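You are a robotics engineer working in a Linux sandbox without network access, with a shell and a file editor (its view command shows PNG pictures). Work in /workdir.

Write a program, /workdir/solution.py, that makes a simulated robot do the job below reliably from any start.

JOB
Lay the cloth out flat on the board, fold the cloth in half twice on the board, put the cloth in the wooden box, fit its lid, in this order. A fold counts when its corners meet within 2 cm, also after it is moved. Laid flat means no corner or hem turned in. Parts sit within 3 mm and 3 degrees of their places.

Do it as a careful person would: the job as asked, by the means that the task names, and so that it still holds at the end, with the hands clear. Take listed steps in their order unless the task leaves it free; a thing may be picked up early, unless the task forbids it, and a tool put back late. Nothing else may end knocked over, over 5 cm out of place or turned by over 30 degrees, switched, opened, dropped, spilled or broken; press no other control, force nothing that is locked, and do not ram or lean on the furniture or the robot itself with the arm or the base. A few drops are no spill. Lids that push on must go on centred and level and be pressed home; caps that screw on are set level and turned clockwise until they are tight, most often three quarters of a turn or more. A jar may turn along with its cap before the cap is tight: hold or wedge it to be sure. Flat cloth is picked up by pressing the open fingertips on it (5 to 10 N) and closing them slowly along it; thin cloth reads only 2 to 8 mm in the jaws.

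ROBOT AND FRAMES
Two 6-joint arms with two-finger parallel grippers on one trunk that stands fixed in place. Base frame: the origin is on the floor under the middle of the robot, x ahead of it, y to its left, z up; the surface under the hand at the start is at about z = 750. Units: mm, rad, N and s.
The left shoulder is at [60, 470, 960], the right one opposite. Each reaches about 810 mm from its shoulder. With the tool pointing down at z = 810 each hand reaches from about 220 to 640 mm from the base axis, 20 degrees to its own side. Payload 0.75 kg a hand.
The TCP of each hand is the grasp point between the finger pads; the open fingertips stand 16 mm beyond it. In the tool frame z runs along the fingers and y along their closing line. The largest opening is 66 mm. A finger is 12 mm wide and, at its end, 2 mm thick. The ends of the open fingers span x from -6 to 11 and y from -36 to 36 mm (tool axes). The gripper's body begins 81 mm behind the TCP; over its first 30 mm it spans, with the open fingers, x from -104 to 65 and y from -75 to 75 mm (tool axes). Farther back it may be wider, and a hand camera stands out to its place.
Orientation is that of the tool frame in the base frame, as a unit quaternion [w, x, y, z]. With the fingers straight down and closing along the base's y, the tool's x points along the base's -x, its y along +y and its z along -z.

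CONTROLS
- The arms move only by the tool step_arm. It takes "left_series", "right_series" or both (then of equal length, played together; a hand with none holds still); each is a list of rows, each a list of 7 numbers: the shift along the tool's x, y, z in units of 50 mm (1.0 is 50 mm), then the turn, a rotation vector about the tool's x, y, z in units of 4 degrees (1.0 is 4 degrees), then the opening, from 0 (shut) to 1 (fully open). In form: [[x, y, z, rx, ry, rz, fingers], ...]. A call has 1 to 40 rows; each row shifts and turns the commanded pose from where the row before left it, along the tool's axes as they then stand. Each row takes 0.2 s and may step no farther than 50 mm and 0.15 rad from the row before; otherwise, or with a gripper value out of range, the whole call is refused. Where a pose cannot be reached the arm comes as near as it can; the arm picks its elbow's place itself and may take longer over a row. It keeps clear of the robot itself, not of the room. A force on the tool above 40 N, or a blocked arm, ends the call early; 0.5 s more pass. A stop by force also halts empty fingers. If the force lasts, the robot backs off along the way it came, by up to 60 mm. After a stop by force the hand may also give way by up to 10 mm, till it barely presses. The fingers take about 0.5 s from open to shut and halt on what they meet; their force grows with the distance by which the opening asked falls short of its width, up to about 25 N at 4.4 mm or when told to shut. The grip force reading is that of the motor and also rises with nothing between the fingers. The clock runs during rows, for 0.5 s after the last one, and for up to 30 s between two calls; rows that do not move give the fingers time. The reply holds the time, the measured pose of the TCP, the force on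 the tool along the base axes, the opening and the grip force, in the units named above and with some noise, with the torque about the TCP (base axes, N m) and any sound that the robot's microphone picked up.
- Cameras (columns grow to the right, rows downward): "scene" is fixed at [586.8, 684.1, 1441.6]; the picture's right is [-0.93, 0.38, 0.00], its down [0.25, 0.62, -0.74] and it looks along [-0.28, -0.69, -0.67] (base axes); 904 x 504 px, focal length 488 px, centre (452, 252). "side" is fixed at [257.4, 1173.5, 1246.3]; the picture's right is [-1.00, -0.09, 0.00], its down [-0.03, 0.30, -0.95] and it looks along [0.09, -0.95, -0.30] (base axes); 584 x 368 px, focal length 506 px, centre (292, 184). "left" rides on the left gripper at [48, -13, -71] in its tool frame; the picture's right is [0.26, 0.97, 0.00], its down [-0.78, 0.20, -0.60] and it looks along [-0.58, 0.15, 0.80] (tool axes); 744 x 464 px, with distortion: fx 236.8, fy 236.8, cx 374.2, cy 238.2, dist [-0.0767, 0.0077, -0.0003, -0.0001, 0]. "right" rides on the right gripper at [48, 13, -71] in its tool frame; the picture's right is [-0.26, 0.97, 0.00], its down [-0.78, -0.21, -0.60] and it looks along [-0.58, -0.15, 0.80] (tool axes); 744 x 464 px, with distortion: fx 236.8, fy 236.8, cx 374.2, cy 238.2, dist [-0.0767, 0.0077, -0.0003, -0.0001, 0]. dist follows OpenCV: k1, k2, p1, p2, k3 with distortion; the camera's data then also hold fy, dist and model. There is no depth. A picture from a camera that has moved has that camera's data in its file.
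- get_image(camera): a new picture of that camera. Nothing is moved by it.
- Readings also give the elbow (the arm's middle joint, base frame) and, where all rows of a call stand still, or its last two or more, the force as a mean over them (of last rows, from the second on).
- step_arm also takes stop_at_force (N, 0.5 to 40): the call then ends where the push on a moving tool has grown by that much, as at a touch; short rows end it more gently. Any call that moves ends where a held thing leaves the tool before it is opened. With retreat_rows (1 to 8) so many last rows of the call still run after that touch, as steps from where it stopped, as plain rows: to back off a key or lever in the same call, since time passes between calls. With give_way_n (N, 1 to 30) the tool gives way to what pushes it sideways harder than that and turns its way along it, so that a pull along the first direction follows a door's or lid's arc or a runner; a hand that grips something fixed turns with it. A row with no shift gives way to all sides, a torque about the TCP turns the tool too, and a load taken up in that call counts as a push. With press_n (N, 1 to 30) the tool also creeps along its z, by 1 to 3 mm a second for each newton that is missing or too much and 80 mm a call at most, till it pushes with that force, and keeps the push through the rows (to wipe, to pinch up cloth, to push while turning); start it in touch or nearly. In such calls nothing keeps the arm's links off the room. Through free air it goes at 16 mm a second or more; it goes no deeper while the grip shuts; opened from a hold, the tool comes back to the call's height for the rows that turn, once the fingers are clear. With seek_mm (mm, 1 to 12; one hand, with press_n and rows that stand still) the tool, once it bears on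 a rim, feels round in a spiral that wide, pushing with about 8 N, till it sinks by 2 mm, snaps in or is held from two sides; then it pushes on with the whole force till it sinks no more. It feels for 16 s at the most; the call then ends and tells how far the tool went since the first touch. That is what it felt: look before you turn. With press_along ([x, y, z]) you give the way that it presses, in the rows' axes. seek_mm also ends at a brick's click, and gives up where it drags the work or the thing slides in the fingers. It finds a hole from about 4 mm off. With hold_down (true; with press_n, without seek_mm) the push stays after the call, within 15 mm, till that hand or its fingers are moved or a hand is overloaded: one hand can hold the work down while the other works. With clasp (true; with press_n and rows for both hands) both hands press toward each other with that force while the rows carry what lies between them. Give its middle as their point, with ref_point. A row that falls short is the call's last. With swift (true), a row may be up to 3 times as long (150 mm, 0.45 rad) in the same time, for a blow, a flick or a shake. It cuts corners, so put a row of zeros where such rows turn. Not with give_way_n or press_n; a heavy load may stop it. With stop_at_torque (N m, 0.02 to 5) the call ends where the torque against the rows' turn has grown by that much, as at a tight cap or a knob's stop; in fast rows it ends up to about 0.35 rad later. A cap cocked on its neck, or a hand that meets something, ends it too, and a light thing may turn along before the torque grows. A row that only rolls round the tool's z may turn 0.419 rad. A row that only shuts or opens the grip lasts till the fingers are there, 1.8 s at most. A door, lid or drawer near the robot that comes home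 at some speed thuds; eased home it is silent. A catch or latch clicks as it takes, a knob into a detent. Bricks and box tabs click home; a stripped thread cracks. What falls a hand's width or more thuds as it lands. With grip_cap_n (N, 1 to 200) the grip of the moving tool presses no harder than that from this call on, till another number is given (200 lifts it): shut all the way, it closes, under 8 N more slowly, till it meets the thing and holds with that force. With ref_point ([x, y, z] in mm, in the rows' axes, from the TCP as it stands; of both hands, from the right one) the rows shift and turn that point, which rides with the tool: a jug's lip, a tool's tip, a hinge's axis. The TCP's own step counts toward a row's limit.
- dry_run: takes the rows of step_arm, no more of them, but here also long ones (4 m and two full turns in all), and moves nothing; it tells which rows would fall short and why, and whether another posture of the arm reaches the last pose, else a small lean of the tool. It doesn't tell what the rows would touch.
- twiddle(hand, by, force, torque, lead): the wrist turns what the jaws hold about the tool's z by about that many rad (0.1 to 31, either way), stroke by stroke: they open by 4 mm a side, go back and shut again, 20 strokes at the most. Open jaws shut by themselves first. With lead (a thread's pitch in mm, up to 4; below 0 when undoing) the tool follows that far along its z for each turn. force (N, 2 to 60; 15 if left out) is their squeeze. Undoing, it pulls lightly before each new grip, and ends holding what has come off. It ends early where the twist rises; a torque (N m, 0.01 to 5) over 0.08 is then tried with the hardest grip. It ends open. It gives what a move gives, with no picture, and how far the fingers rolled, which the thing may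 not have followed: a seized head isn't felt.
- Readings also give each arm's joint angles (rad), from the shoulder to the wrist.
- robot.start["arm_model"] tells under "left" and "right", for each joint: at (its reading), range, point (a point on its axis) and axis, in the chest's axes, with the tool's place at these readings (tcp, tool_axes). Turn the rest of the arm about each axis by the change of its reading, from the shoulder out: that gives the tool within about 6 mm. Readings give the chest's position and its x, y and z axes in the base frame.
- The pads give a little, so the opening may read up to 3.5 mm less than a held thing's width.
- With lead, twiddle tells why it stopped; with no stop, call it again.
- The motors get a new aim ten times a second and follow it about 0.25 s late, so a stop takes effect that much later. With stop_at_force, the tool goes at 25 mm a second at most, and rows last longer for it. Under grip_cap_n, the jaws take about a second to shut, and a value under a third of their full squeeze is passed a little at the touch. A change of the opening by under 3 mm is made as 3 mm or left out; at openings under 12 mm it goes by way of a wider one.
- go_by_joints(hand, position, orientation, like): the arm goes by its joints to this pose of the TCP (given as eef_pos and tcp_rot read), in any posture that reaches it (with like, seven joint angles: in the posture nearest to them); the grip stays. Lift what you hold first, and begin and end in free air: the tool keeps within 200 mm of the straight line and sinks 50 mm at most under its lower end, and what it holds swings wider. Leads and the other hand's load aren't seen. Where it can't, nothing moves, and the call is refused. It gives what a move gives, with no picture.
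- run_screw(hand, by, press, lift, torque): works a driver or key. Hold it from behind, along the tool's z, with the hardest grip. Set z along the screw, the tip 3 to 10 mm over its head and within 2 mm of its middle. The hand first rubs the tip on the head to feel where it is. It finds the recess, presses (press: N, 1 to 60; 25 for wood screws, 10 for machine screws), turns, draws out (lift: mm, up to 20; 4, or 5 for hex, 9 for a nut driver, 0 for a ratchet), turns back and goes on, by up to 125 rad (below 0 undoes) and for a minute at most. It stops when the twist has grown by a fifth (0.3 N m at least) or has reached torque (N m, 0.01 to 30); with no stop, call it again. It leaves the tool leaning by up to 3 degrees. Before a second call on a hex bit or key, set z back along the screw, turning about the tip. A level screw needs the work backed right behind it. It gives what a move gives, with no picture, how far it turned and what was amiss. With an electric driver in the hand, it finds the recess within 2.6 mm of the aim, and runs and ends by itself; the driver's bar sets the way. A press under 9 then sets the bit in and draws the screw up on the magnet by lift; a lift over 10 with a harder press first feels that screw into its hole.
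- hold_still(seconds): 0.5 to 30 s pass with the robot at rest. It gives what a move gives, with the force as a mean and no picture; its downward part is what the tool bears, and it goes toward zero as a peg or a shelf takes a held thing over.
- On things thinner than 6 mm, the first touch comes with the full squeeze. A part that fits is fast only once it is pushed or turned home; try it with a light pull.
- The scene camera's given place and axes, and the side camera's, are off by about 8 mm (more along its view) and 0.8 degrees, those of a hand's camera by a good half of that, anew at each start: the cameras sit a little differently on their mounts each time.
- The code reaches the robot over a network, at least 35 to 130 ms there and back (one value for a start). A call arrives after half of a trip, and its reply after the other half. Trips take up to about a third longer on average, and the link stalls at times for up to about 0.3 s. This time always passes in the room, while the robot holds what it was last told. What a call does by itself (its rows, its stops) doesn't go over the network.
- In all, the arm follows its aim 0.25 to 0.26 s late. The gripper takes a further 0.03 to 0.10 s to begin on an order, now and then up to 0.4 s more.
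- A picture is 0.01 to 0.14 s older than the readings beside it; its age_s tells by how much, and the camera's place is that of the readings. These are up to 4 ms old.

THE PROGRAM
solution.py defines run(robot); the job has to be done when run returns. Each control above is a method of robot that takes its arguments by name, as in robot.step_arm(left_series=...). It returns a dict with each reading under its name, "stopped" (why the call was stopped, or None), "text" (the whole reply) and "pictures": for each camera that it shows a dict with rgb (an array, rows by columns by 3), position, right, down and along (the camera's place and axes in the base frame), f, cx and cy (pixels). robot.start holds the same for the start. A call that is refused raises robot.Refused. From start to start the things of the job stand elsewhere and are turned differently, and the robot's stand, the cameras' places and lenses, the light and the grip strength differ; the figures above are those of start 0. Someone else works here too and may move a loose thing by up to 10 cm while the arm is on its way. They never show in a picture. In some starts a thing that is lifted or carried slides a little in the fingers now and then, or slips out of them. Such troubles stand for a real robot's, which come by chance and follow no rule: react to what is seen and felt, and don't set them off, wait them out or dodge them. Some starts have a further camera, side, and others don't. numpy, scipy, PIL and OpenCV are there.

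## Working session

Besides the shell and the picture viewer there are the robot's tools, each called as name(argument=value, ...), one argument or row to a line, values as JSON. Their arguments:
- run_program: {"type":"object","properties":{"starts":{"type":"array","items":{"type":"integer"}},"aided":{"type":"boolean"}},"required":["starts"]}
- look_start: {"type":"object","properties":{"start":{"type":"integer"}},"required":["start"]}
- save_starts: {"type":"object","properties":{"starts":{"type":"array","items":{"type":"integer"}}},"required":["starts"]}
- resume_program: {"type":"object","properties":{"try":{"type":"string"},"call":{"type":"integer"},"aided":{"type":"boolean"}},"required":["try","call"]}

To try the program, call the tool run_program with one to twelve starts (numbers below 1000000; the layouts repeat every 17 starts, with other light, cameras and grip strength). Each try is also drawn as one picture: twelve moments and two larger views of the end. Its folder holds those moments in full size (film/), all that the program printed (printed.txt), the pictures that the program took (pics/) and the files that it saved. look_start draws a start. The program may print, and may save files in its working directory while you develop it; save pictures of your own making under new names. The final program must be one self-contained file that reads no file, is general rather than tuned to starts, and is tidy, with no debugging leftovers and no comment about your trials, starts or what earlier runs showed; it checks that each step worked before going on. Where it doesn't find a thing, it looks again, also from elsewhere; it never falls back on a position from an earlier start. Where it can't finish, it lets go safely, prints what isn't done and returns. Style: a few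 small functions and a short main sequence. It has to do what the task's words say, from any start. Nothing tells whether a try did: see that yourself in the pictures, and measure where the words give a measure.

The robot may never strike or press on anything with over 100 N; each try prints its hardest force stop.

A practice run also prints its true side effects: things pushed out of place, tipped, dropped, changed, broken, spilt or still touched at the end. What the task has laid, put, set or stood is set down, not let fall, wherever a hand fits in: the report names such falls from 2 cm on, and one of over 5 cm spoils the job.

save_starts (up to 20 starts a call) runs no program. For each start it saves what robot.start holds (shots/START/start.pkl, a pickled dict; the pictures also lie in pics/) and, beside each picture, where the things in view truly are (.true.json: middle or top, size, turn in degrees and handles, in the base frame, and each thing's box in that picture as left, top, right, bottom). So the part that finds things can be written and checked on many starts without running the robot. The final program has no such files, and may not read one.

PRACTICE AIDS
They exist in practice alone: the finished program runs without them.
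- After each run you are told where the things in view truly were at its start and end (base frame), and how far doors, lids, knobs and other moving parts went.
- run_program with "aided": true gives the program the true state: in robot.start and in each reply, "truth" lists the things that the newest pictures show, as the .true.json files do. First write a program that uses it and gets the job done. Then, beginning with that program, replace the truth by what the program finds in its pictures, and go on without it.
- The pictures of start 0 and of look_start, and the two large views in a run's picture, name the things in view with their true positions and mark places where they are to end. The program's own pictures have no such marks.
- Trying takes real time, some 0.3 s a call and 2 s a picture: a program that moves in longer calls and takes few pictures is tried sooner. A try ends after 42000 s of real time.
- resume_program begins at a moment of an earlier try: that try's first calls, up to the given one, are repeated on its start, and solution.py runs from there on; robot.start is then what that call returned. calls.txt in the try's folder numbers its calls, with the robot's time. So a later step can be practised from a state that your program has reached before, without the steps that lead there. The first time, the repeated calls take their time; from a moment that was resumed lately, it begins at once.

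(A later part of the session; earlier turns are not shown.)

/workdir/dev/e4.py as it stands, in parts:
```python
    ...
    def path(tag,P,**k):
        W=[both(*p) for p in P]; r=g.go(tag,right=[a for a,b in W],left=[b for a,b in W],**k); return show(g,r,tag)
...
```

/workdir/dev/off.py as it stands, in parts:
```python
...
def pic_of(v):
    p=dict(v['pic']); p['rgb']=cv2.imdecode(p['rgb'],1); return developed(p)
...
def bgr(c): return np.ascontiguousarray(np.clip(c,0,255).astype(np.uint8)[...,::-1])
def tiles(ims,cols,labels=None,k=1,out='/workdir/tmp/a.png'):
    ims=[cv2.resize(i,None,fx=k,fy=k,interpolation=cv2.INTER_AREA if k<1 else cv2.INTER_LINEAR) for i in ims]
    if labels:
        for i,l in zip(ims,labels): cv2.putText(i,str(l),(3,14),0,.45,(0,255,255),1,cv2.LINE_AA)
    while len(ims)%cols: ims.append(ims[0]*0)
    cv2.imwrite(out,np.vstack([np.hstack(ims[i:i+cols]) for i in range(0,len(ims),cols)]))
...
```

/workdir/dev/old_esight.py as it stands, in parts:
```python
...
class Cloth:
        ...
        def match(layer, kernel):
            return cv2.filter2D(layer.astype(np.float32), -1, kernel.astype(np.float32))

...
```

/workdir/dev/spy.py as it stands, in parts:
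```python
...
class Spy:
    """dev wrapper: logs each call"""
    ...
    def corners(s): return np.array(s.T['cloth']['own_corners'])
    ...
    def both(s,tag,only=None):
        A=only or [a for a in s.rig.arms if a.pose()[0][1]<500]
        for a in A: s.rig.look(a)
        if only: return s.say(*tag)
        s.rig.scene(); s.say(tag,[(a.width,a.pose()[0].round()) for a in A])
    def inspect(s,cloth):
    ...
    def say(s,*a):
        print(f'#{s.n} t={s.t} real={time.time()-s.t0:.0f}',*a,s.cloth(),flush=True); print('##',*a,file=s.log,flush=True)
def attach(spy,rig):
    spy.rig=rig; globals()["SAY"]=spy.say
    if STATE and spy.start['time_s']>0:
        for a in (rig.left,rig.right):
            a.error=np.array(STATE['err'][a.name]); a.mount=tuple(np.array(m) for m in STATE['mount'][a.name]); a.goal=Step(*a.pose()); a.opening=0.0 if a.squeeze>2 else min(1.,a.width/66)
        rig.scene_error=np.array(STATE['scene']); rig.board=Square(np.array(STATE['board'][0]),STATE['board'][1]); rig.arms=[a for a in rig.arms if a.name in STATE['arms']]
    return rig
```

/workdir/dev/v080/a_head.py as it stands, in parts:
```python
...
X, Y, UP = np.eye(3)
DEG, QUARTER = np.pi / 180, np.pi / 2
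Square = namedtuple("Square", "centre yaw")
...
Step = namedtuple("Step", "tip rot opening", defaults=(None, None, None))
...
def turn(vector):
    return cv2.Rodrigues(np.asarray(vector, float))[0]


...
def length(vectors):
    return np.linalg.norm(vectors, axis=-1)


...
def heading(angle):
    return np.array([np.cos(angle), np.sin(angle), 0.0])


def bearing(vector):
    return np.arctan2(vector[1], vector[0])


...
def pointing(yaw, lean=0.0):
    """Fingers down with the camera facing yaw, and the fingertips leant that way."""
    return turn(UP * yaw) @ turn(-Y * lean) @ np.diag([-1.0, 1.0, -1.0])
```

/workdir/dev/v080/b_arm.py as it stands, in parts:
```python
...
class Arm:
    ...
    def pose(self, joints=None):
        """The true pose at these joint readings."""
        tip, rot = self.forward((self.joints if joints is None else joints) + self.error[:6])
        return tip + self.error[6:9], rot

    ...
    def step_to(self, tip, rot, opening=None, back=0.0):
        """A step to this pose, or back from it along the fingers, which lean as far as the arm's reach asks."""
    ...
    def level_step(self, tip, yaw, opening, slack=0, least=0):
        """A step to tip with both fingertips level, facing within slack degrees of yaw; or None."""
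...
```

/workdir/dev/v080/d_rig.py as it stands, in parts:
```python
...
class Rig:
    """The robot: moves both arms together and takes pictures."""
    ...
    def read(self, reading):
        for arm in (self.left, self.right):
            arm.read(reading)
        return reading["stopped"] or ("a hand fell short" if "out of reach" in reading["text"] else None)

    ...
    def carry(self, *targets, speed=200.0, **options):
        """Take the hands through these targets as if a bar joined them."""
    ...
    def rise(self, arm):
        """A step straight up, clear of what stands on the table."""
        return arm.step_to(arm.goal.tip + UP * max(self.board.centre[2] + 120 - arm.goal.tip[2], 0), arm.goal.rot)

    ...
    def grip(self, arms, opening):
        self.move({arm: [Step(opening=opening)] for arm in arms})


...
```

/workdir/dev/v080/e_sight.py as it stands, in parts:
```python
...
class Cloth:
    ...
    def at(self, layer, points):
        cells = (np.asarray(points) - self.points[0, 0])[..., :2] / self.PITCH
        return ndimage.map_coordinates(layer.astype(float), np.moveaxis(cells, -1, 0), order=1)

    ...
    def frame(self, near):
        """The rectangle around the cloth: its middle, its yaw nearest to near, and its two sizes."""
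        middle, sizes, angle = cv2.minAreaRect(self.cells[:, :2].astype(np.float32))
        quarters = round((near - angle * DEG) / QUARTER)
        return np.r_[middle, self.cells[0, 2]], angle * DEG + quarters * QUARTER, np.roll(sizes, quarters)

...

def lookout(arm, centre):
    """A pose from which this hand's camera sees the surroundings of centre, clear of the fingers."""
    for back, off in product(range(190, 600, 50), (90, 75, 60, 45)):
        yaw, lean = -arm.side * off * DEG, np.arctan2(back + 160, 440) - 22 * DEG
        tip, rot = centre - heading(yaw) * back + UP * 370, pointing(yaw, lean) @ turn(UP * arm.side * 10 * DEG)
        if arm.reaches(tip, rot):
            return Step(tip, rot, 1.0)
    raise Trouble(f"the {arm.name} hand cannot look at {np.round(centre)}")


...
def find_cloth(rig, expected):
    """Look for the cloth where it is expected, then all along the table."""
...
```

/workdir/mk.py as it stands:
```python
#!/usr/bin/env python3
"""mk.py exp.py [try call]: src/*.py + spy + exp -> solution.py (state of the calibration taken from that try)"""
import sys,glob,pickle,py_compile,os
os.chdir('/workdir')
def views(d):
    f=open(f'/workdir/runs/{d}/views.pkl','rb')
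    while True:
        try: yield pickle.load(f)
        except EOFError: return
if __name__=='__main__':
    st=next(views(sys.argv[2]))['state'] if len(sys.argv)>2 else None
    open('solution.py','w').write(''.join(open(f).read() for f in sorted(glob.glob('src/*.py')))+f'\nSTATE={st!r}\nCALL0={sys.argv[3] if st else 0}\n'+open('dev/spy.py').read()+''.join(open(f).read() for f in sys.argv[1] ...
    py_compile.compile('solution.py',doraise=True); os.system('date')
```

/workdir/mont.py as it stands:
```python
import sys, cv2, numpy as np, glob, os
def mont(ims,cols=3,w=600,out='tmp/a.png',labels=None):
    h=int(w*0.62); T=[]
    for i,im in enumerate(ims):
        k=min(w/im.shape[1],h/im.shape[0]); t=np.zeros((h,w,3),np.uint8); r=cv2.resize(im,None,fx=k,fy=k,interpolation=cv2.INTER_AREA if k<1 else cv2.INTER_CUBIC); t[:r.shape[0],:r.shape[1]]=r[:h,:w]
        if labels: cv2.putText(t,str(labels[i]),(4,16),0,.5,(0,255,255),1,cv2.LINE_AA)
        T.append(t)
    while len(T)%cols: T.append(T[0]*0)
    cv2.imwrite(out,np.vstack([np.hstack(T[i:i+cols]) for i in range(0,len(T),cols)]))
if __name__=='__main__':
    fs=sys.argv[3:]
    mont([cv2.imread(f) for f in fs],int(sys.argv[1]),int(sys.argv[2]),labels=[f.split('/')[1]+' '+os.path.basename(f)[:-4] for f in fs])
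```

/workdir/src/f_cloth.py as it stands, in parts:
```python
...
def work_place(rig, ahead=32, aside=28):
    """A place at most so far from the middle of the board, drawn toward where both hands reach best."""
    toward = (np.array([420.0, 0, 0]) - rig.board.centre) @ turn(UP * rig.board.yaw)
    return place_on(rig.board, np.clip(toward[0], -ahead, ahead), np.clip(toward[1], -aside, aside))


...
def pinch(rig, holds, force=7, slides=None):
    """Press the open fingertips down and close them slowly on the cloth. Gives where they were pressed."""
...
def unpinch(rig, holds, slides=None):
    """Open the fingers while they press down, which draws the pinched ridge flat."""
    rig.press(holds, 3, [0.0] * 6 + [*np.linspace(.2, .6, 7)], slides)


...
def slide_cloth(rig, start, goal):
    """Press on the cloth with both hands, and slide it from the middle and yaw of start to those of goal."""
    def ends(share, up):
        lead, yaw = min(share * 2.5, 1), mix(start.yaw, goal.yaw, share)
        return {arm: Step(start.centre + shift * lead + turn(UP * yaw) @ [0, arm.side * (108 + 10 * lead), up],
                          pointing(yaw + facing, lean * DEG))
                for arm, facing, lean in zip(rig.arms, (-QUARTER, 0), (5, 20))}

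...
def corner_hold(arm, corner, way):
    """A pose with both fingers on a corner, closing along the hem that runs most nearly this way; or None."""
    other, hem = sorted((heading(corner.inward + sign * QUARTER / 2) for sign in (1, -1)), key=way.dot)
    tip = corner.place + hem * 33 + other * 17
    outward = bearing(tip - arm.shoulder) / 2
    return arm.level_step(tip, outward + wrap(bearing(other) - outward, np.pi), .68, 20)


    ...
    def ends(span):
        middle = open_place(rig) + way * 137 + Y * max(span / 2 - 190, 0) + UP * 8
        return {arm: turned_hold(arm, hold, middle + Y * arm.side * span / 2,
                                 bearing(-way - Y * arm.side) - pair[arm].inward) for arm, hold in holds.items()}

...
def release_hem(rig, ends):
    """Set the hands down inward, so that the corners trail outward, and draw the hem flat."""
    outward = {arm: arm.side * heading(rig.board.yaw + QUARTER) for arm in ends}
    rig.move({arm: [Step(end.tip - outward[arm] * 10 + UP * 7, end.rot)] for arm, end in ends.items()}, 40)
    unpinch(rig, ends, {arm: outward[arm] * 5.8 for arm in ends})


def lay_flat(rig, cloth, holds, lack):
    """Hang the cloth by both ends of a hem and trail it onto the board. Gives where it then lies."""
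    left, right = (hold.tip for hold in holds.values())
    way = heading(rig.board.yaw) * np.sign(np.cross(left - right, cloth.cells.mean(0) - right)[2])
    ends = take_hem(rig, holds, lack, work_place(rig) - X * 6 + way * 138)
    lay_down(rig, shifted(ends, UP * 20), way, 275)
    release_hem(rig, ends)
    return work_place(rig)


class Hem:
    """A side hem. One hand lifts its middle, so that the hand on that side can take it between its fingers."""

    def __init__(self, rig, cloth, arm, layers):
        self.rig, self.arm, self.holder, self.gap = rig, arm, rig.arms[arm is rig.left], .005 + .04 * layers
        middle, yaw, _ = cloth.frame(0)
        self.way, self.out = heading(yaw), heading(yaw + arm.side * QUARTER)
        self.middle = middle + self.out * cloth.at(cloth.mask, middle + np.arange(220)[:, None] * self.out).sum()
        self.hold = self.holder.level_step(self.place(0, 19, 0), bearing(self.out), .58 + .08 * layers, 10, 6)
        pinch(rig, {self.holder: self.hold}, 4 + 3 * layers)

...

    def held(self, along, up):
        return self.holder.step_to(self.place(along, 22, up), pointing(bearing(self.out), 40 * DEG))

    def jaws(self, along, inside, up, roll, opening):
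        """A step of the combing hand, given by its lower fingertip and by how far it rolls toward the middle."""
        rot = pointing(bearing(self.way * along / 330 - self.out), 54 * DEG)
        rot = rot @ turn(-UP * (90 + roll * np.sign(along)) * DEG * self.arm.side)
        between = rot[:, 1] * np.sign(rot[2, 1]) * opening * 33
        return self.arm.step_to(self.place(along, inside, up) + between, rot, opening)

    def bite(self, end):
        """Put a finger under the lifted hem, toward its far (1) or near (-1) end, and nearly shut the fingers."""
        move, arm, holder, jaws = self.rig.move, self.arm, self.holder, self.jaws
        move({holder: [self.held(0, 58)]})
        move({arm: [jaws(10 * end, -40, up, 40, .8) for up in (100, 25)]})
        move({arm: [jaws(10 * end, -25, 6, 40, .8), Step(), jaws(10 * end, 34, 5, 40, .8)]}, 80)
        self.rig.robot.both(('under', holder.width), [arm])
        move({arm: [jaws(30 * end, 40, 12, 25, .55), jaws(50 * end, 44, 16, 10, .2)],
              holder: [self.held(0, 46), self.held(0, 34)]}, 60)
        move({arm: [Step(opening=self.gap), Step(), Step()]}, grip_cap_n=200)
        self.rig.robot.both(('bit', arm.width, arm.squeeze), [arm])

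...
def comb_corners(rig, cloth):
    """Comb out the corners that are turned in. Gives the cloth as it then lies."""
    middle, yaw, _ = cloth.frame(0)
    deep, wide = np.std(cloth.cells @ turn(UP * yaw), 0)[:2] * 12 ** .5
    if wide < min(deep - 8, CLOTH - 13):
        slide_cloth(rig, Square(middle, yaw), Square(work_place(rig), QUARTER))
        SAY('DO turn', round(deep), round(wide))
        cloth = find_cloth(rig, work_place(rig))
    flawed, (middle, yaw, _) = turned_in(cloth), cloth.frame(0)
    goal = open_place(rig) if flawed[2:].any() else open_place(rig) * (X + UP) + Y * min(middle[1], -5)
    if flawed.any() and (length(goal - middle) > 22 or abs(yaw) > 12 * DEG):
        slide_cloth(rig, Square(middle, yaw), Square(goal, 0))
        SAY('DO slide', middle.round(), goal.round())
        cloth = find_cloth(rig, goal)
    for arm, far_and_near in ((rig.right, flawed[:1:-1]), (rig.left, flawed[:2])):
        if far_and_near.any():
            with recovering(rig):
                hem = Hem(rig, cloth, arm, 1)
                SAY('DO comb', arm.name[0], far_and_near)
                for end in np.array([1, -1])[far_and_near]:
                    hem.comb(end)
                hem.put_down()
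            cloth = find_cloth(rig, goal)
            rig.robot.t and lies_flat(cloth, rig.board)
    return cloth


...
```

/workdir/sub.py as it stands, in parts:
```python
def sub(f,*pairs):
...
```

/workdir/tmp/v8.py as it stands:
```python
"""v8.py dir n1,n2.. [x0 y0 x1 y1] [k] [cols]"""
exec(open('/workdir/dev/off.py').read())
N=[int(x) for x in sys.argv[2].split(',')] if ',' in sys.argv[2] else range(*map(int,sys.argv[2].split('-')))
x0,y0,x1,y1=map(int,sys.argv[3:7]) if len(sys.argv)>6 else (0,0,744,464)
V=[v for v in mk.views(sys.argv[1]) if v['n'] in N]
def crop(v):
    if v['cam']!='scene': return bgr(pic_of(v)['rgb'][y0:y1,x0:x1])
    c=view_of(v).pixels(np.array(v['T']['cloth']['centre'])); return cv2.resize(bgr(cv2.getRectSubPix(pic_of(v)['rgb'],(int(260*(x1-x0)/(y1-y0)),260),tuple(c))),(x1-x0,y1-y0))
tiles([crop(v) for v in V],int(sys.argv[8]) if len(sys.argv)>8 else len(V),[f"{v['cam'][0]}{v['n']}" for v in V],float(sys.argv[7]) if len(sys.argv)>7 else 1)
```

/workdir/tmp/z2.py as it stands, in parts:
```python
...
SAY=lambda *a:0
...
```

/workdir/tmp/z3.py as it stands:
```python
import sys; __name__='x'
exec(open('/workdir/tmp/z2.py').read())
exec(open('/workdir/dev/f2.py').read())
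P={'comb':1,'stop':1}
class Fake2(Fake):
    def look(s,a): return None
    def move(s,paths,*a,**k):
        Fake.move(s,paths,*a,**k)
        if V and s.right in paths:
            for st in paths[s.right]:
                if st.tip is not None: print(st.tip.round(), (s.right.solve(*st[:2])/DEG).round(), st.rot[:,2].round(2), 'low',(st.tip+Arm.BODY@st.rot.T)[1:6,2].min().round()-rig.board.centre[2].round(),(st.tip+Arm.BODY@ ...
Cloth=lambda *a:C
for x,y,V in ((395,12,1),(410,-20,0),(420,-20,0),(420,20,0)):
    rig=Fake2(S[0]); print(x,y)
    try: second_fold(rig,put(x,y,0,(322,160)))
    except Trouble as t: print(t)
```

```bash
cd /workdir && cat > tmp/v9.py <<'E'
"""v9.py dir:n,dir:n.. x0 y0 x1 y1 k cols"""
exec(open('/workdir/dev/off.py').read())
x0,y0,x1,y1=map(int,sys.argv[2:6]); ims=[];L=[]
for it in sys.argv[1].split(','):
    if ':' in it: d,it=it.split(':'); V={v['n']:v for v in mk.views(d)}
    v=V[int(it)]; ims.append(bgr(pic_of(v)['rgb'][y0:y1,x0:x1])); L.append(f"{d[9:]} {v['cam'][0]}{it}")
tiles(ims,int(sys.argv[7]),L,float(sys.argv[6]))
E
python3 tmp/v9.py 080_start14:169,170,174,175,082_start14:180,184,080_start7:201,202,206,207,080_start11:131,132,136,137,080_start1:161,162,166,167 230 100 520 330 0.9 6
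```

```text
(no output)
```

View /workdir/tmp/a.png

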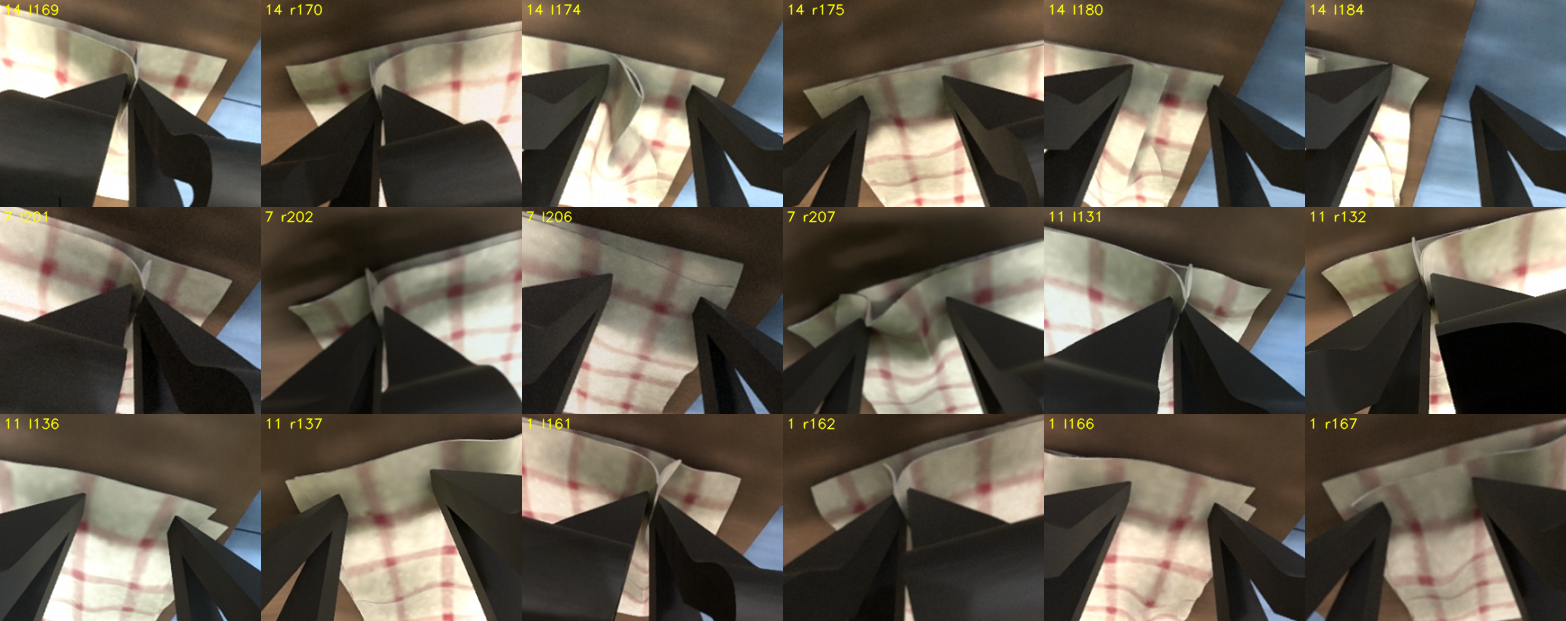

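```bash
cd /workdir; cat > tmp/u1.py <<'E'
import re,sys,glob,numpy as np
def calls(d):
    out=[];c=None
    for l in open(d+'/log.txt'):
        if l[0].isdigit():
            p=l.split(); out.append(dict(n=int(p[0]),head=l.strip(),c=c))
        elif not out: continue
        elif l.strip().startswith('cloth'):
            c=np.array(eval(re.search(r'\[\[.*\]\]',l).group())); out[-1]['c']=c
        elif re.match(r'\s+[lr] \[',l):
            out[-1][l.strip()[0]]=dict(p=np.array(re.search(r'\[([^\]]*)\]',l).group(1).split(),float),**{k:float(v) for k,v in re.findall(r' (w|g|tilt|face|lean)=(\S+)',l)})
    return out
if __name__=='__main__':
  sys.path.insert(0,'/workdir'); import mk
  R=[]
  for d in sorted(sum((glob.glob(f'/workdir/runs/{r}_start*') for r in sys.argv[1:]),[])):
    v=next(mk.views(d.split('/')[-1])); off=np.array(v['state']['board'][0])-v['T']['board']['top']
    C=calls(d); first=None
    for i,k in enumerate(C):
        if 'take_hem/pinch/press' in k['head']:
            if first is None: first=i
            last=i
        elif 'survey' in k['head']: first=None
        elif 'release_hem/unpinch' in k['head'] and first and 'l' in C[last] and 'r' in C[last]:
            for h,o in ('lr','rl'):
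                a=C[first]; way=a[o]['p']-a[h]['p']; way/=np.linalg.norm(way); c=a['c']+off; j=np.linalg.norm(c-a[h]['p'],axis=1).argmin(); e=a[h]['p']-c[j]
                b=C[last]; e1=b[h]['p']-b['c'][j]-off
                w2=k[o]['p']-k[h]['p']; w2/=np.linalg.norm(w2); e2=k[h]['p']-k['c'][j]-off
                R.append((e@way,f"{d[-11:]:>11} {k['n']:3} {'F' if 'first' in k['head'] else ' '}{h} at {e@way:3.0f} {abs(np.cross(way,e)[2]):3.0f} tilt {a[h]['tilt']*(1 if h=='l' else -1):4.1f} shut {e1@way:3.0f} z{-e1[2]:3.0f} w={b[h]['w']} -> {e2@w2:3.0f}"))
  for r in sorted(R): print(r[1])
E
python3 tmp/u1.py 076 080 | sed 's/_start/:/' | paste - - | column -t -s$'\t'
```

```text
bash: column: command not found
```

```bash
cd /workdir && python3 tmp/u1.py 076 080 | sed -e 's/_start/:/' -e 's/^\///' -e 's/^0//' -e 's/tilt/t/' -e 's/shut/s/' -e 's/ at / /' -e 's/  */ /g' | paste -d'|' - - 
```

```text
80:16 80 l 8 14 t -0.1 s 1 z 2 w=2.4 -> -13|80:16 226 l 21 14 t 0.6 s 9 z 11 w=2.4 -> 25
80:3 202 r 24 20 t 0.5 s 15 z -1 w=4.0 -> 33|80:15 306 r 24 15 t 0.3 s 15 z -0 w=2.6 -> 34
80:3 202 l 26 18 t -0.2 s 4 z -2 w=3.6 -> -12|80:10 323 r 27 21 t -0.2 s 16 z -1 w=2.4 -> 32
80:7 205 Fl 28 17 t -0.4 s 14 z -0 w=2.4 -> 29|80:15 195 l 28 21 t -0.6 s 13 z 1 w=2.6 -> 33
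80:12 320 r 28 18 t -0.3 s 17 z 0 w=2.5 -> 30|80:13 291 r 28 18 t -0.7 s 12 z -1 w=2.6 -> 21
80:3 353 l 29 18 t -0.3 s 13 z 6 w=2.5 -> 31|80:3 377 Fl 29 16 t -0.7 s 12 z 4 w=2.5 -> 29
80:10 206 l 29 16 t -0.1 s 18 z 0 w=2.5 -> 36|80:15 328 Fl 29 19 t -0.5 s 14 z 1 w=2.6 -> 32
80:10 345 Fr 29 13 t -0.0 s 11 z 0 w=2.5 -> -7|80:7 139 r 29 17 t -0.5 s 9 z -2 w=2.4 -> 32
80:16 226 r 29 16 t -0.6 s 17 z 0 w=2.5 -> 35|80:13 247 r 29 19 t -0.4 s 12 z -1 w=2.6 -> 30
80:7 205 Fr 29 18 t -0.4 s 9 z -1 w=2.4 -> 23|80:10 206 r 29 18 t -0.2 s 16 z 0 w=2.5 -> 33
80:16 157 l 30 17 t 0.6 s 18 z 0 w=2.3 -> 28|80:3 144 r 30 17 t -0.2 s 16 z -1 w=4.6 -> 34
80:7 183 r 30 16 t -0.4 s 10 z -1 w=2.4 -> 28|80:9 169 Fr 30 11 t -0.0 s 14 z -2 w=2.4 -> 30
80:10 253 r 30 10 t 0.0 s 14 z -0 w=2.5 -> 32|80:14 173 Fl 30 13 t -0.3 s 14 z -0 w=2.4 -> -18
80:11 113 l 30 14 t -0.3 s 16 z -1 w=2.4 -> 34|80:14 151 r 30 16 t -0.1 s 16 z -2 w=2.4 -> 34
80:14 104 r 30 12 t 0.0 s 12 z -2 w=2.4 -> 32|80:12 273 r 30 14 t -0.6 s 14 z -1 w=2.5 -> 36
80:16 331 r 31 14 t -0.9 s 15 z 1 w=2.4 -> 32|80:1 143 r 31 20 t -0.5 s 16 z -1 w=2.6 -> 34
80:13 247 l 31 16 t -0.3 s 13 z -0 w=2.6 -> 33|80:16 262 r 31 14 t -0.6 s 12 z 0 w=2.4 -> 31
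80:11 135 Fl 31 16 t -0.2 s 16 z -1 w=2.4 -> 34|80:13 203 r 31 20 t -0.6 s 13 z -1 w=2.6 -> 27
80:1 143 l 31 21 t -0.2 s 12 z 2 w=2.6 -> 31|80:10 323 l 31 16 t 0.0 s 21 z 1 w=2.4 -> 36
80:14 104 l 31 22 t -0.3 s 12 z -1 w=2.4 -> 32|80:10 151 r 32 18 t -0.4 s 18 z -0 w=2.3 -> 33
80:7 183 l 32 18 t -0.5 s 10 z -1 w=2.4 -> 24|80:12 198 r 32 14 t -0.4 s 14 z -0 w=2.5 -> 35
80:14 173 Fr 32 12 t -0.2 s 12 z -2 w=2.4 -> 33|80:13 159 r 32 16 t -0.4 s 12 z -1 w=2.6 -> 26
80:16 157 r 32 2 t -1.4 s 17 z 8 w=2.7 -> 29|80:16 331 l 32 20 t 1.1 s 16 z 0 w=2.4 -> 33
80:16 262 l 32 15 t -0.4 s 13 z -2 w=2.4 -> -2|80:1 165 Fr 33 13 t -0.3 s 16 z -1 w=2.4 -> 29
80:13 203 l 33 11 t -0.6 s 13 z 0 w=2.6 -> 33|80:13 291 l 33 15 t -0.5 s 12 z -1 w=2.6 -> 30
80:3 282 l 33 10 t -0.3 s 16 z 2 w=4.6 -> 27|80:1 165 Fl 33 19 t -0.5 s 10 z 1 w=2.4 -> 33
80:12 198 l 33 21 t -0.3 s 13 z 2 w=2.5 -> 30|80:9 147 r 33 12 t 0.4 s 15 z -0 w=2.4 -> 37
80:10 253 l 33 12 t -0.4 s 13 z -0 w=2.5 -> 30|80:16 80 r 33 11 t -1.0 s 18 z -0 w=2.4 -> 28
80:15 262 r 33 14 t -0.6 s 14 z -1 w=2.6 -> 33|80:3 353 r 34 16 t -0.3 s 15 z -2 w=2.5 -> 35
80:3 377 Fr 34 12 t 0.1 s 15 z -2 w=3.6 -> 31|80:3 282 r 34 12 t 0.0 s 19 z -1 w=4.6 -> 34
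80:3 144 l 34 16 t -0.5 s 11 z -1 w=3.8 -> 9|80:10 151 l 34 16 t -0.2 s 19 z 0 w=2.5 -> 37
80:10 345 Fl 34 15 t -0.6 s 14 z 0 w=2.5 -> 32|80:11 113 r 35 16 t -0.5 s 15 z -2 w=5.4 -> 32
80:9 147 l 35 20 t -0.8 s 11 z 0 w=2.4 -> 27|80:9 169 Fl 35 16 t -0.6 s 8 z 1 w=2.4 -> 38
80:12 320 l 35 17 t -0.0 s 17 z 8 w=2.5 -> 26|80:15 328 Fr 35 16 t -0.5 s 12 z -1 w=2.6 -> -14
80:11 135 Fr 37 15 t -0.3 s 16 z -1 w=2.4 -> 34|80:15 195 r 37 14 t -0.7 s 15 z -1 w=2.6 -> 33
80:12 273 l 37 19 t -0.5 s 25 z 10 w=2.5 -> 47|80:15 262 l 37 21 t -0.8 s 22 z 1 w=2.2 -> 47
80:13 159 l 39 15 t 0.1 s 35 z -0 w=2.0 -> 52|80:7 139 l 39 17 t -0.2 s 28 z -7 w=2.4 -> 41
80:14 151 l 40 10 t -0.4 s 32 z 3 w=2.4 -> 48|80:15 306 l 44 2 t -0.6 s 26 z 3 w=2.4 -> 40
```

```bash
cd /workdir && for x in "15 327 328" "10 344 345" "16 261 262" "7 204 205" "11 134 135" "1 164 165"; do set -- $x; ./lg 080_start$1 $2 $3 c | grep -v release_hem | sed -e 's/lean.*//' -e 's/open=.*//' -e 's/e=\[[^]]*\]//'; echo; done
```

```text
 l [375.6 -8.5 746.3]  F=[-6.1, 10.7, 2.1] w=2.6 g=19.8 
 r [352.8 -196.2 748.8]  F=[-1.5, -3.3, 7.2] w=2.6 g=20.4 
 NEAR 39
 cloth [[364, 65, 741], [327, -237, 739], [334, -198, 742], [357, 13, 741]] 
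 l [369.7 16.5 736.4]  F=[5.4, -12.5, 6.5] w=39.1 g=0.1 
 r [342.9 -226.7 737.7]  F=[3.8, 7.3, 2.6] w=39.4 g=1.2 
 cloth [[367, 84, 744], [324, -234, 739], [329, -201, 740], [355, 60, 744]] 

 l [361.5 117.2 754.3]  F=[-3.2, 5.0, 2.1] w=2.5 g=20.5 
 r [394.5 -66.5 755.9]  F=[-4.0, -6.2, 4.9] w=2.5 g=20.3 
 NEAR 36
 cloth [[325, 164, 742], [348, 130, 744], [386, -79, 744], [397, -145, 744]] 
 l [357.8 140.3 746.6]  F=[3.2, -9.1, 8.2] w=38.7 g=0.0 
 r [396.5 -88. 745.6]  F=[4.1, 10.8, 5.6] w=39.0 g=0.1 
 cloth [[323, 166, 742], [340, 171, 746], [382, -82, 743], [395, -141, 757]] 

 l [266.6 75.5 750.6]  F=[-1.9, 4.2, 6.9] w=2.4 g=26.9 
 r [289.2 -108.8 747.1]  F=[-2.9, -5.1, 2.5] w=2.3 g=27.5 
 NEAR 37
 cloth [[242, 90, 745], [520, 153, 753], [572, -148, 742], [269, -119, 742]] 
 l [264.5 108.5 739.6]  F=[3.1, -9.3, 2.2] w=40.3 g=1.3 
 r [291.3 -133.2 740.9]  F=[4.1, 10.2, 4.9] w=39.1 g=0.1 
 cloth [[245, 108, 745], [520, 153, 753], [572, -148, 742], [273, -163, 742]] 

 l [354.9 63.7 767.8]  F=[-3.6, 6.7, 4.5] w=2.4 g=20.1 
 r [351.4 -123.2 765.7]  F=[-2.0, -3.8, 3.7] w=2.4 g=20.2 
 NEAR 35
 cloth [[339, 124, 760], [343, 73, 758], [335, -134, 758], [335, -189, 763]] 
 l [349.6 90.9 756.5]  F=[4.2, -9.2, 6.1] w=38.8 g=0.1 
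 r [346.4 -147.5 757.2]  F=[2.8, 9.4, 6.6] w=39.2 g=0.0 
 cloth [[325, 119, 756], [335, 119, 759], [328, -171, 757], [335, -202, 761]] 

 l [371.3 62.4 765.5]  F=[-3.5, 5.3, 2.5] w=2.4 g=21.7 
 r [356.1 -130.5 764.1]  F=[-3.2, -5.2, 2.0] w=2.4 g=21.9 
 NEAR 41
 cloth [[341, -144, 759], [342, -189, 763], [357, 119, 764], [354, 76, 756]] 
 l [364.4 86.3 757.3]  F=[3.5, -9.5, 7.4] w=38.1 g=0.2 
 r [353.6 -153. 757.3]  F=[3.2, 9.1, 7.9] w=38.1 g=0.2 
 cloth [[339, -185, 755], [339, -190, 754], [363, 133, 755], [353, 122, 758]] 

 l [371.6 -31.8 757.9]  F=[-6.1, 11.9, 2.3] w=2.4 g=24.0 
 r [370.8 -222.5 756.8]  F=[-3.7, -3.1, 4.0] w=2.2 g=27.0 
 NEAR 40
 cloth [[350, -19, 750], [354, -236, 746], [349, -280, 746], [356, 27, 745]] 
 l [366.9 -3.2 746.8]  F=[4.3, -10.7, 6.0] w=39.0 g=0.0 
 r [373.3 -245.6 748.1]  F=[2.5, 8.8, 8.5] w=38.4 g=0.2 
 cloth [[347, 30, 745], [358, -275, 753], [349, -286, 745], [357, 36, 744]] 
```

```bash
cd /workdir && grep -v '^ *$' runs/079_start2/printed.txt | sed 's/array//g' | cut -c1-230 | head -9; grep ' pic ' runs/079_start2/log.txt | awk '{printf "%s %s, ",$1,$3}' | cut -c1-300
```

```text
#194 t=401.0 real=18 DO hem [(2.3, ([ 18., -29.])), (2.3, ([21., 26.]))] 2 187 [[563, -167, 741], [564, 148, 740], [267, 133, 743], [255, -113, 740]] open=0.91 top=755.0
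#200 t=415.2 real=55 lower [357.1 131.8 736.8] [[401, -132, 741], [362, 131, 753], [388, 97, 797], [392, -90, 797]] open=0.38 top=838.0
#201 t=415.2 real=56 lower [396.8 -88.7 736.8] [[401, -132, 742], [362, 131, 753], [388, 96, 797], [392, -90, 797]] open=0.38 top=838.0
#205 t=418.5 real=66 laid [(2.3, ([375., 113., 761.])), (2.3, ([409., -70., 761.]))] [[403, -133, 742], [354, 135, 740], [357, 121, 741], [398, -64, 741]] open=0.36 top=786.0
#210 t=423.4 real=86 open [(39.1, ([376., 126., 738.])), (39.1, ([407., -84., 737.]))] [[376, -125, 773], [355, 168, 740], [362, 175, 741], [396, -100, 740]] open=0.4 top=780.0
#215 t=430.1 real=99 check [430.  21.] [159. 298.] 0.39 [[381, -137, 774], [356, 162, 740], [364, 170, 741], [394, -101, 741]] open=0.41 top=780.0
#226 t=453.6 real=152 check [401. -12.] [316. 159.] 0.42 [[559, -61, 740], [245, -87, 740], [241, -81, 742], [524, -49, 741]] open=0.44 top=775.0
#232 t=478.1 real=178 check [402. -13.] [316. 159.] 0.43 [[559, -62, 740], [246, -87, 740], [243, -81, 742], [524, -49, 741]] open=0.44 top=772.0
185 left, 189 left, 190 right, 200 left, 201 right, 203 left, 204 right, 205 scene, 208 left, 209 right, 210 scene, 214 left, 215 right, 225 left, 226 right, 231 left, 232 right, 
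```

```bash
cd /workdir && python3 - <<'E'
from sub import sub
sub('src/f_cloth.py',('    def __init__(self, rig, cloth, arm, layers)','    def held'),'''    def __init__(self, rig, cloth, arm, layers=1, along=0.0):
        self.rig, self.arm, self.holder, self.gap = rig, arm, rig.arms[arm is rig.left], .005 + .04 * layers
        middle, yaw, _ = cloth.frame(0)
        self.way, self.out = heading(yaw), heading(yaw + arm.side * QUARTER)
        line = middle + self.way * along + np.arange(220)[:, None] * self.out
        self.middle = line[0] + self.out * cloth.at(cloth.mask, line).sum()
        self.hold = self.holder.level_step(self.place(0, 19, 0), bearing(self.out), .58 + .08 * layers, 10, 6)

    def place(self, along, inside, up):
        return self.middle + self.way * along - self.out * inside + UP * up

''','''                hem = Hem(rig, cloth, arm, 1)
''','''                hem = Hem(rig, cloth, arm)
                pinch(rig, {hem.holder: hem.hold})
''',('    rig.move({arm: [Step(end.tip - outward[arm] * 10','def lay_flat'),'''    rig.move({arm: [Step(end.tip - outward[arm] * inward + UP * up, end.rot) for inward, up in ((-2, 12), (17, 7))]
              for arm, end in ends.items()}, 40)
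    rig.robot.both('trailed')
    unpinch(rig, ends, {arm: outward[arm] * 6.8 for arm in ends})


''','hem * 33 + other * 17','hem * 32 + other * 17')
E
cat > dev/f2.py <<'E'
def second_fold(rig, cloth):
    """Carry the near end of the strip over to its far end."""
    left, right = rig.arms
    hem = Hem(rig, cloth, right, 2, -30)
    way, across = hem.way, -hem.out
    straight = hem.jaws(-100, 38, 14, 0, 0.0)
    pinch(rig, {left: hem.hold}, 10, {left: 2.5 * way})
    hem.middle, hem.way, hem.out = hem.place(40, 4, 0), turn(UP * .2) @ way, turn(UP * .2) @ hem.out
    hem.bite(-1)
    rig.move({left: [hem.held(0, 25)], right: [hem.jaws(-80, 22, 14, 0, hem.gap)]}, 60)
    rig.move({right: [Step(opening=0.0), Step(), Step()]}, grip_cap_n=10)
    rig.robot.both(('gripped', right.squeeze))
    rig.move({right: [Step(straight.tip + way * 36, straight.rot)], left: [Step(hem.hold.tip + way * 20 + UP * 10, hem.hold.rot)]}, 60)
    unpinch(rig, {left: hem.hold}, {left: -3 * way})
    rig.move({right: [straight]}, 60)
    rig.robot.both('unpinched')
    rig.move({left: [rig.rise(left), lookout(left, hem.place(-40, 80, 0)), Step()]})
    cloth = Cloth([rig.look(left)], hem.place(-40, 80, 0), rig.board)
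    corner = cloth.corner(-way, across)
    SAY('crease corner', corner, cloth.corner(way, across), cloth.corner(way, -across))
    hold = left.level_step(corner + way * 18 - across * 20, bearing(-across), .72, 20, 30)
    pinch(rig, {left: hold}, 10, {left: 2 * way})
    rig.robot.both('pinched')
    start = {left: hold.tip + way * 18, right: right.goal.tip - UP * 14}

    def over(ahead, up, roll):
        rot = pointing(bearing(across) + 15 * DEG * np.cos(roll * DEG), (54 + 24 * np.sin(roll * DEG) ** 2) * DEG)
        return {left: Step(start[left] + way * ahead + UP * up, hold.rot),
                right: Step(start[right] + way * ahead + UP * up, rot @ turn(UP * (90 + roll) * DEG))}

    rig.carry(over(10, 55, 25), over(15, 110, 55), over(20, 150, 80), speed=120)
    rig.robot.both('top')
    part = Cloth([rig.look(left)], hem.place(40, 40, 0), rig.board, 130)
    SAY('lower', part.corner(way, -across))
    rig.carry(over(70, 120, 110), over(105, 85, 145), over(120, 55, 170), speed=120)
    rig.robot.both('late')
    if P.get('stop'): return
E
cat > dev/e32.py <<'E'
P={'comb':0,'stop':1}
def run(robot):
    spy=Spy(robot); rig=attach(spy,Rig(spy))
    try:
        cloth=find_cloth(rig,work_place(rig,38,115)); spy.say('start')
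        m,yaw,_=cloth.frame(0)
        if m[0]<412:
            slide_cloth(rig,Square(m,yaw+QUARTER),Square(work_place(rig,45,125)+X*5,QUARTER)); cloth=find_cloth(rig,m); spy.say('slid',cloth.frame(0))
        second_fold(rig,cloth)
    except Exception: import traceback; spy.say(traceback.format_exc()[-300:])
    print(' '*3000)
E
sed -i 's/((395,12,1),/((425,0,0),/' tmp/z3.py; python3 tmp/z3.py | tail; ./mk.py dev/f2.py+dev/e32.py 080_start11 160
cat > pt <<'E'
#!/bin/bash
# pt: printed + picture list of the newest try
d=$(ls -d runs/${1:-*}* | tail -1); grep -v '^ *$' $d/printed.txt | sed -e 's/array//g' -e 's/ real=[0-9]*//' -e 's/ t=[0-9.]*//' -e 's/\.\([],]\)/\1/g' -e 's/[()]//g' -e 's/, */,/g' -e 's/  */ /g'| grep -E "${2:-.}" | cut -c1-220; grep ' pic ' $d/log.txt | awk '{printf "%s%s ",substr($3,1,1),$1}'; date
E
chmod +x pt
```

```text
425 0
  UNREACHED left [415.  -60.5 745.7] move
410 -20
  UNREACHED left [400.  -80.5 745.7] move
420 -20
  UNREACHED left [410.  -80.5 745.7] move
420 20
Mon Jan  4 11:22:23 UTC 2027
```

resume_program(
  try="080_start11",
  call=160,
  aided=true,
)

```text
start 11: the program ran to its end; ended at 446 s after 63 calls; force stops 0; side effects: paste cloth is still touched; picture: runs/083_start11/film.png
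truly, at the start (base frame, mm): cloth middle [427.0, 307.0, 763.0], its own corners [[422.0, 394.0, 749.0], [361.0, 345.0, 761.0], [510.0, 234.0, 749.0], [477.0, 372.0, 751.0]], 25% lying open; board top [431.0, -74.0, 754.0], turned -92.0 degrees; cloth box top [329.0, -421.0, 754.0], turned -92.0 degrees; wooden lid middle [579.0, -428.0, 770.0], turned -96.0 degrees; wooden box middle [329.0, -421.0, 770.0], turned -92.0 degrees; sage jar middle [790.0, -243.0, 795.0], turned -90.0 degrees; cassia jar middle [806.0, -330.0, 803.0], turned -111.0 degrees; orris jar middle [802.0, -429.0, 786.0], turned -104.0 degrees
truly, at the end (base frame, mm): cloth middle [424.0, -12.0, 775.0], its own corners [[529.0, -60.0, 759.0], [524.0, -63.0, 758.0], [468.0, -53.0, 859.0], [447.0, -73.0, 851.0]], 25% lying open; board top [431.0, -74.0, 754.0], turned -92.0 degrees; wooden lid middle [579.0, -428.0, 770.0], turned -96.0 degrees; laurel jar middle [802.0, -117.0, 786.0], turned -92.0 degrees; benzoin jar middle [819.0, -19.0, 803.0], turned -75.0 degrees; juniper jar middle [815.0, 66.0, 795.0], turned -104.0 degrees; wooden box middle [329.0, -421.0, 770.0], turned -92.0 degrees; myrrh jar middle [804.0, 168.0, 786.0], turned -112.0 degrees; sage jar middle [790.0, -243.0, 795.0], turned -90.0 degrees
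```

```bash
cd /workdir && ./pt
```

```text
#166 start [[550,-64,759],[544,-66,758],[233,-50,759],[239,-61,757]] open=0.5 top=768.0
#177 slid [437.3,13. ,756.3],0.1586552586489214,[322.8,158.8] [[605,-33,759],[599,-36,759],[291,-78,760],[299,-89,758]] open=0.5 top=768.0
#189 under 4.1 [[603,-45,759],[597,-48,758],[421,-122,756],[448,-116,771]] open=0.41 top=830.0
#192 bit 6.5 0.7 [[603,-45,759],[597,-48,758],[395,-120,793],[411,-115,816]] open=0.41 top=820.0
#197 'gripped',10.7 [4.1,[451,-38,783],2.4,[375,-65,775]] [[603,-45,759],[597,-48,758],[378,-118,807],[407,-115,815]] open=0.42 top=815.0
#203 unpinched [38.6,[421,-53,758],2.4,[323,-49,773]] [[597,-35,759],[592,-38,758],[321,-102,802],[346,-102,813]] open=0.46 top=813.0
#206 crease corner [253.8 25.8 756.3] [561.7 107.5 756.3] [588.8 -42.1 756.3] [[592,-36,759],[587,-39,758],[315,-99,802],[342,-99,812]] open=0.47 top=812.0
#213 pinched [11.3,[291,2,758],2.4,[317,-47,772]] [[590,-34,759],[585,-37,758],[315,-98,803],[341,-99,812]] open=0.44 top=812.0
#218 top [10.8,[312,15,905],2.4,[335,-43,907]] [[529,-60,759],[524,-63,758],[343,-87,953],[355,-106,933]] open=0.32 top=953.0
#219 lower [519.2 -70. 756.3] [[529,-60,759],[524,-63,758],[343,-87,953],[355,-106,933]] open=0.32 top=953.0
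#223 late [10.5,[412,30,814],2.4,[431,-23,813]] [[529,-60,759],[524,-63,758],[468,-53,859],[447,-73,851]] open=0.25 top=859.0
l161 l165 r166 l176 r177 r189 r192 l195 r196 s197 l201 r202 s203 l206 l211 r212 s213 l216 r217 s218 l219 l221 r222 s223 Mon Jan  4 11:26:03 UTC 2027
```

```bash
cd /workdir && python3 tmp/v8.py 083_start11 189,192,196,197,202,206,211,216,218,221,222,223 72 0 672 400 0.62 4
```

```text
(no output)
```

View /workdir/tmp/a.png

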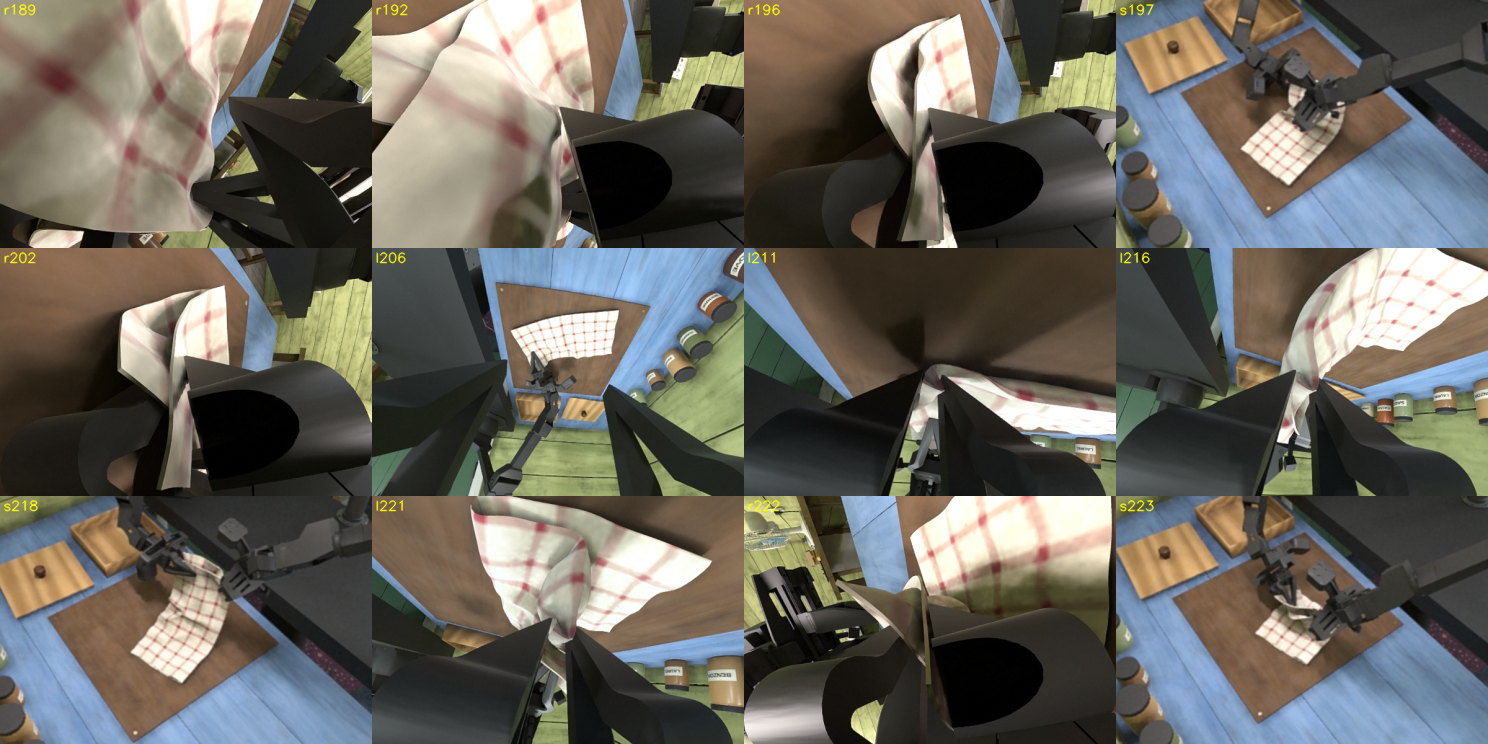

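```bash
cd /workdir; python3 - <<'E'
from sub import sub
sub('src/f_cloth.py','def bite(self, end):','def bite(self, end, height=58):','[self.held(0, 58)]','[self.held(0, height)]','self.held(0, 46), self','self.held(0, height / 2 + 17), self')
sub('src/e_sight.py','def lookout(arm, centre):','def lookout(arm, centre, scale=1.0):','tip, rot = centre - heading(yaw) * back + UP * 370, pointing(yaw, lean) @ turn(UP * arm.side * 10 * DEG)',
'tip = centre + (UP * 370 - heading(yaw) * back) * scale\n        rot = pointing(yaw, lean) @ turn(UP * arm.side * 10 * DEG)')
E
cat > dev/f2.py <<'E'
def take_corners(rig, cloth):
    """Slide the right hand along both layers of the strip's hem, and shut it just short of their near corners."""
    left, right = rig.arms
    hem = Hem(rig, cloth, right, 2)
    pinch(rig, {left: hem.hold}, 10)
    hem.bite(-1, 44)
    rig.move({left: [hem.held(back, 25) for back in (4, 8)],
              right: [hem.jaws(-along, inside, 14, 0, hem.gap) for along, inside in ((70, 30), (95, 16))]}, 60)
    rig.move({right: [Step(opening=0.0), Step(), Step()]}, grip_cap_n=10)
    rig.robot.both(('gripped', right.squeeze))
    rig.move({right: [hem.jaws(-110, 36, 14, 0, 0.0)], left: [Step(hem.hold.tip + UP * 10, hem.hold.rot)]}, 60)
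    unpinch(rig, {left: hem.hold})
    rig.move({right: [hem.jaws(-128, 40, 14, 0, 0.0)]}, 60)
    rig.robot.both('unpinched')


def second_fold(rig, cloth):
    """Carry the near end of the strip over to its far end."""
    left, right = rig.arms
    way, across, _ = turn(UP * cloth.frame(0)[1]).T
    take_corners(rig, cloth)
    tip, rot = right.pose()
    rig.move({left: [rig.rise(left), lookout(left, tip + across * 30, .55), Step()]})
    view = rig.look(left)
    cloth = Cloth([view], tip, rig.board, 170)
    ray = cloth.cells[(cloth.cells @ (way + across)).argmin()] - view.place
    held = (view.place + ray * ((tip - view.place) @ rot[:, 1]) / (ray @ rot[:, 1]) - tip) @ rot
    corner = cloth.corner(-way, across)
    C = rig.robot.corners() + rig.board.centre - rig.robot.T['board']['top']
    SAY('crease corner', corner, 'held', held, ((C[length(C - tip) < 120] - tip) @ rot).round().tolist())
    hold = left.level_step(corner + way * 18 - across * 20, bearing(-across), .72, 20, 30)
    pinch(rig, {left: hold}, 10, {left: 2 * way})
    rig.robot.both('pinched')
    span = (left.goal.tip - tip) @ across

    def over(place, up, roll):
        rot = pointing(bearing(across) + 15 * DEG * np.cos(roll * DEG), (54 + 24 * np.sin(roll * DEG) ** 2) * DEG)
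        return {left: Step(place + UP * (up + roll / 12) + across * span - way * roll / 9, hold.rot),
                right: Step(place + UP * up, rot @ turn(UP * (90 + roll) * DEG))}

    start = tip - UP * 14
    rig.carry(*(over(start + way * ahead, up, roll) for ahead, up, roll in ((10, 55, 25), (20, 105, 55), (40, 140, 85))), speed=120)
    rig.robot.both('top')
    part = Cloth([rig.look(left)], start + way * 200, rig.board, 150)
    SAY('lower', part.corner(way, -across), part.corner(way, across))
    lower = part.corner(way, -across)
    end = lower - held[0] * heading(bearing(way) - 15 * DEG) - held[2] * heading(bearing(across) - 15 * DEG)
    rig.carry(*(over(end - way * short, up, roll) for short, up, roll in ((90, 110, 115), (45, 75, 150), (20, 45, 175))), speed=120)
    rig.robot.both('late')
    rig.carry(over(end, 17, 180), speed=60)
    rig.robot.both('laid')
    rig.grip([left], 1.0)
    at = left.goal.tip - UP * 32
    rig.move({left: [left.step_to(at + way * ahead + UP * up, hold.rot, opening) for ahead, up, opening in (
        (0, 70, 1), (-30, 70, .1), (-30, 13, .1), (16, 11, .1), (58, 9, .1), (58, 60, .1))]}, 80)
    rig.robot.both('stroked')
    rig.move({right: [Step(opening=.1), Step(), Step()]}, grip_cap_n=200)
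    at = right.goal
    rig.move({right: [right.step_to(at.tip + way * ahead - across * out + UP * up, at.rot) for ahead, out, up in ((15, 25, -3), (45, 55, -5), (45, 70, 60))]}, 60)
    rig.robot.both('out')
E
cat > dev/e32.py <<'E'
P={}
def run(robot):
    spy=Spy(robot); rig=attach(spy,Rig(spy))
    try:
        cloth=find_cloth(rig,work_place(rig,38,115)); spy.say('start')
        m,yaw,_=cloth.frame(0)
        if m[0]<405:
            slide_cloth(rig,Square(m,yaw+QUARTER),Square(work_place(rig,45,125)-X*5,QUARTER-.12)); cloth=find_cloth(rig,m); spy.say('slid',cloth.frame(0))
        second_fold(rig,cloth)
        cloth=find_cloth(rig,m); spy.say('end',cloth.frame(0)); spy.inspect(cloth)
    except Exception: import traceback; spy.say(traceback.format_exc()[-300:])
    print(' '*3000)
E
./mk.py dev/f2.py+dev/e32.py 080_start11 160
```

```text
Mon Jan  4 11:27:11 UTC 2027
```

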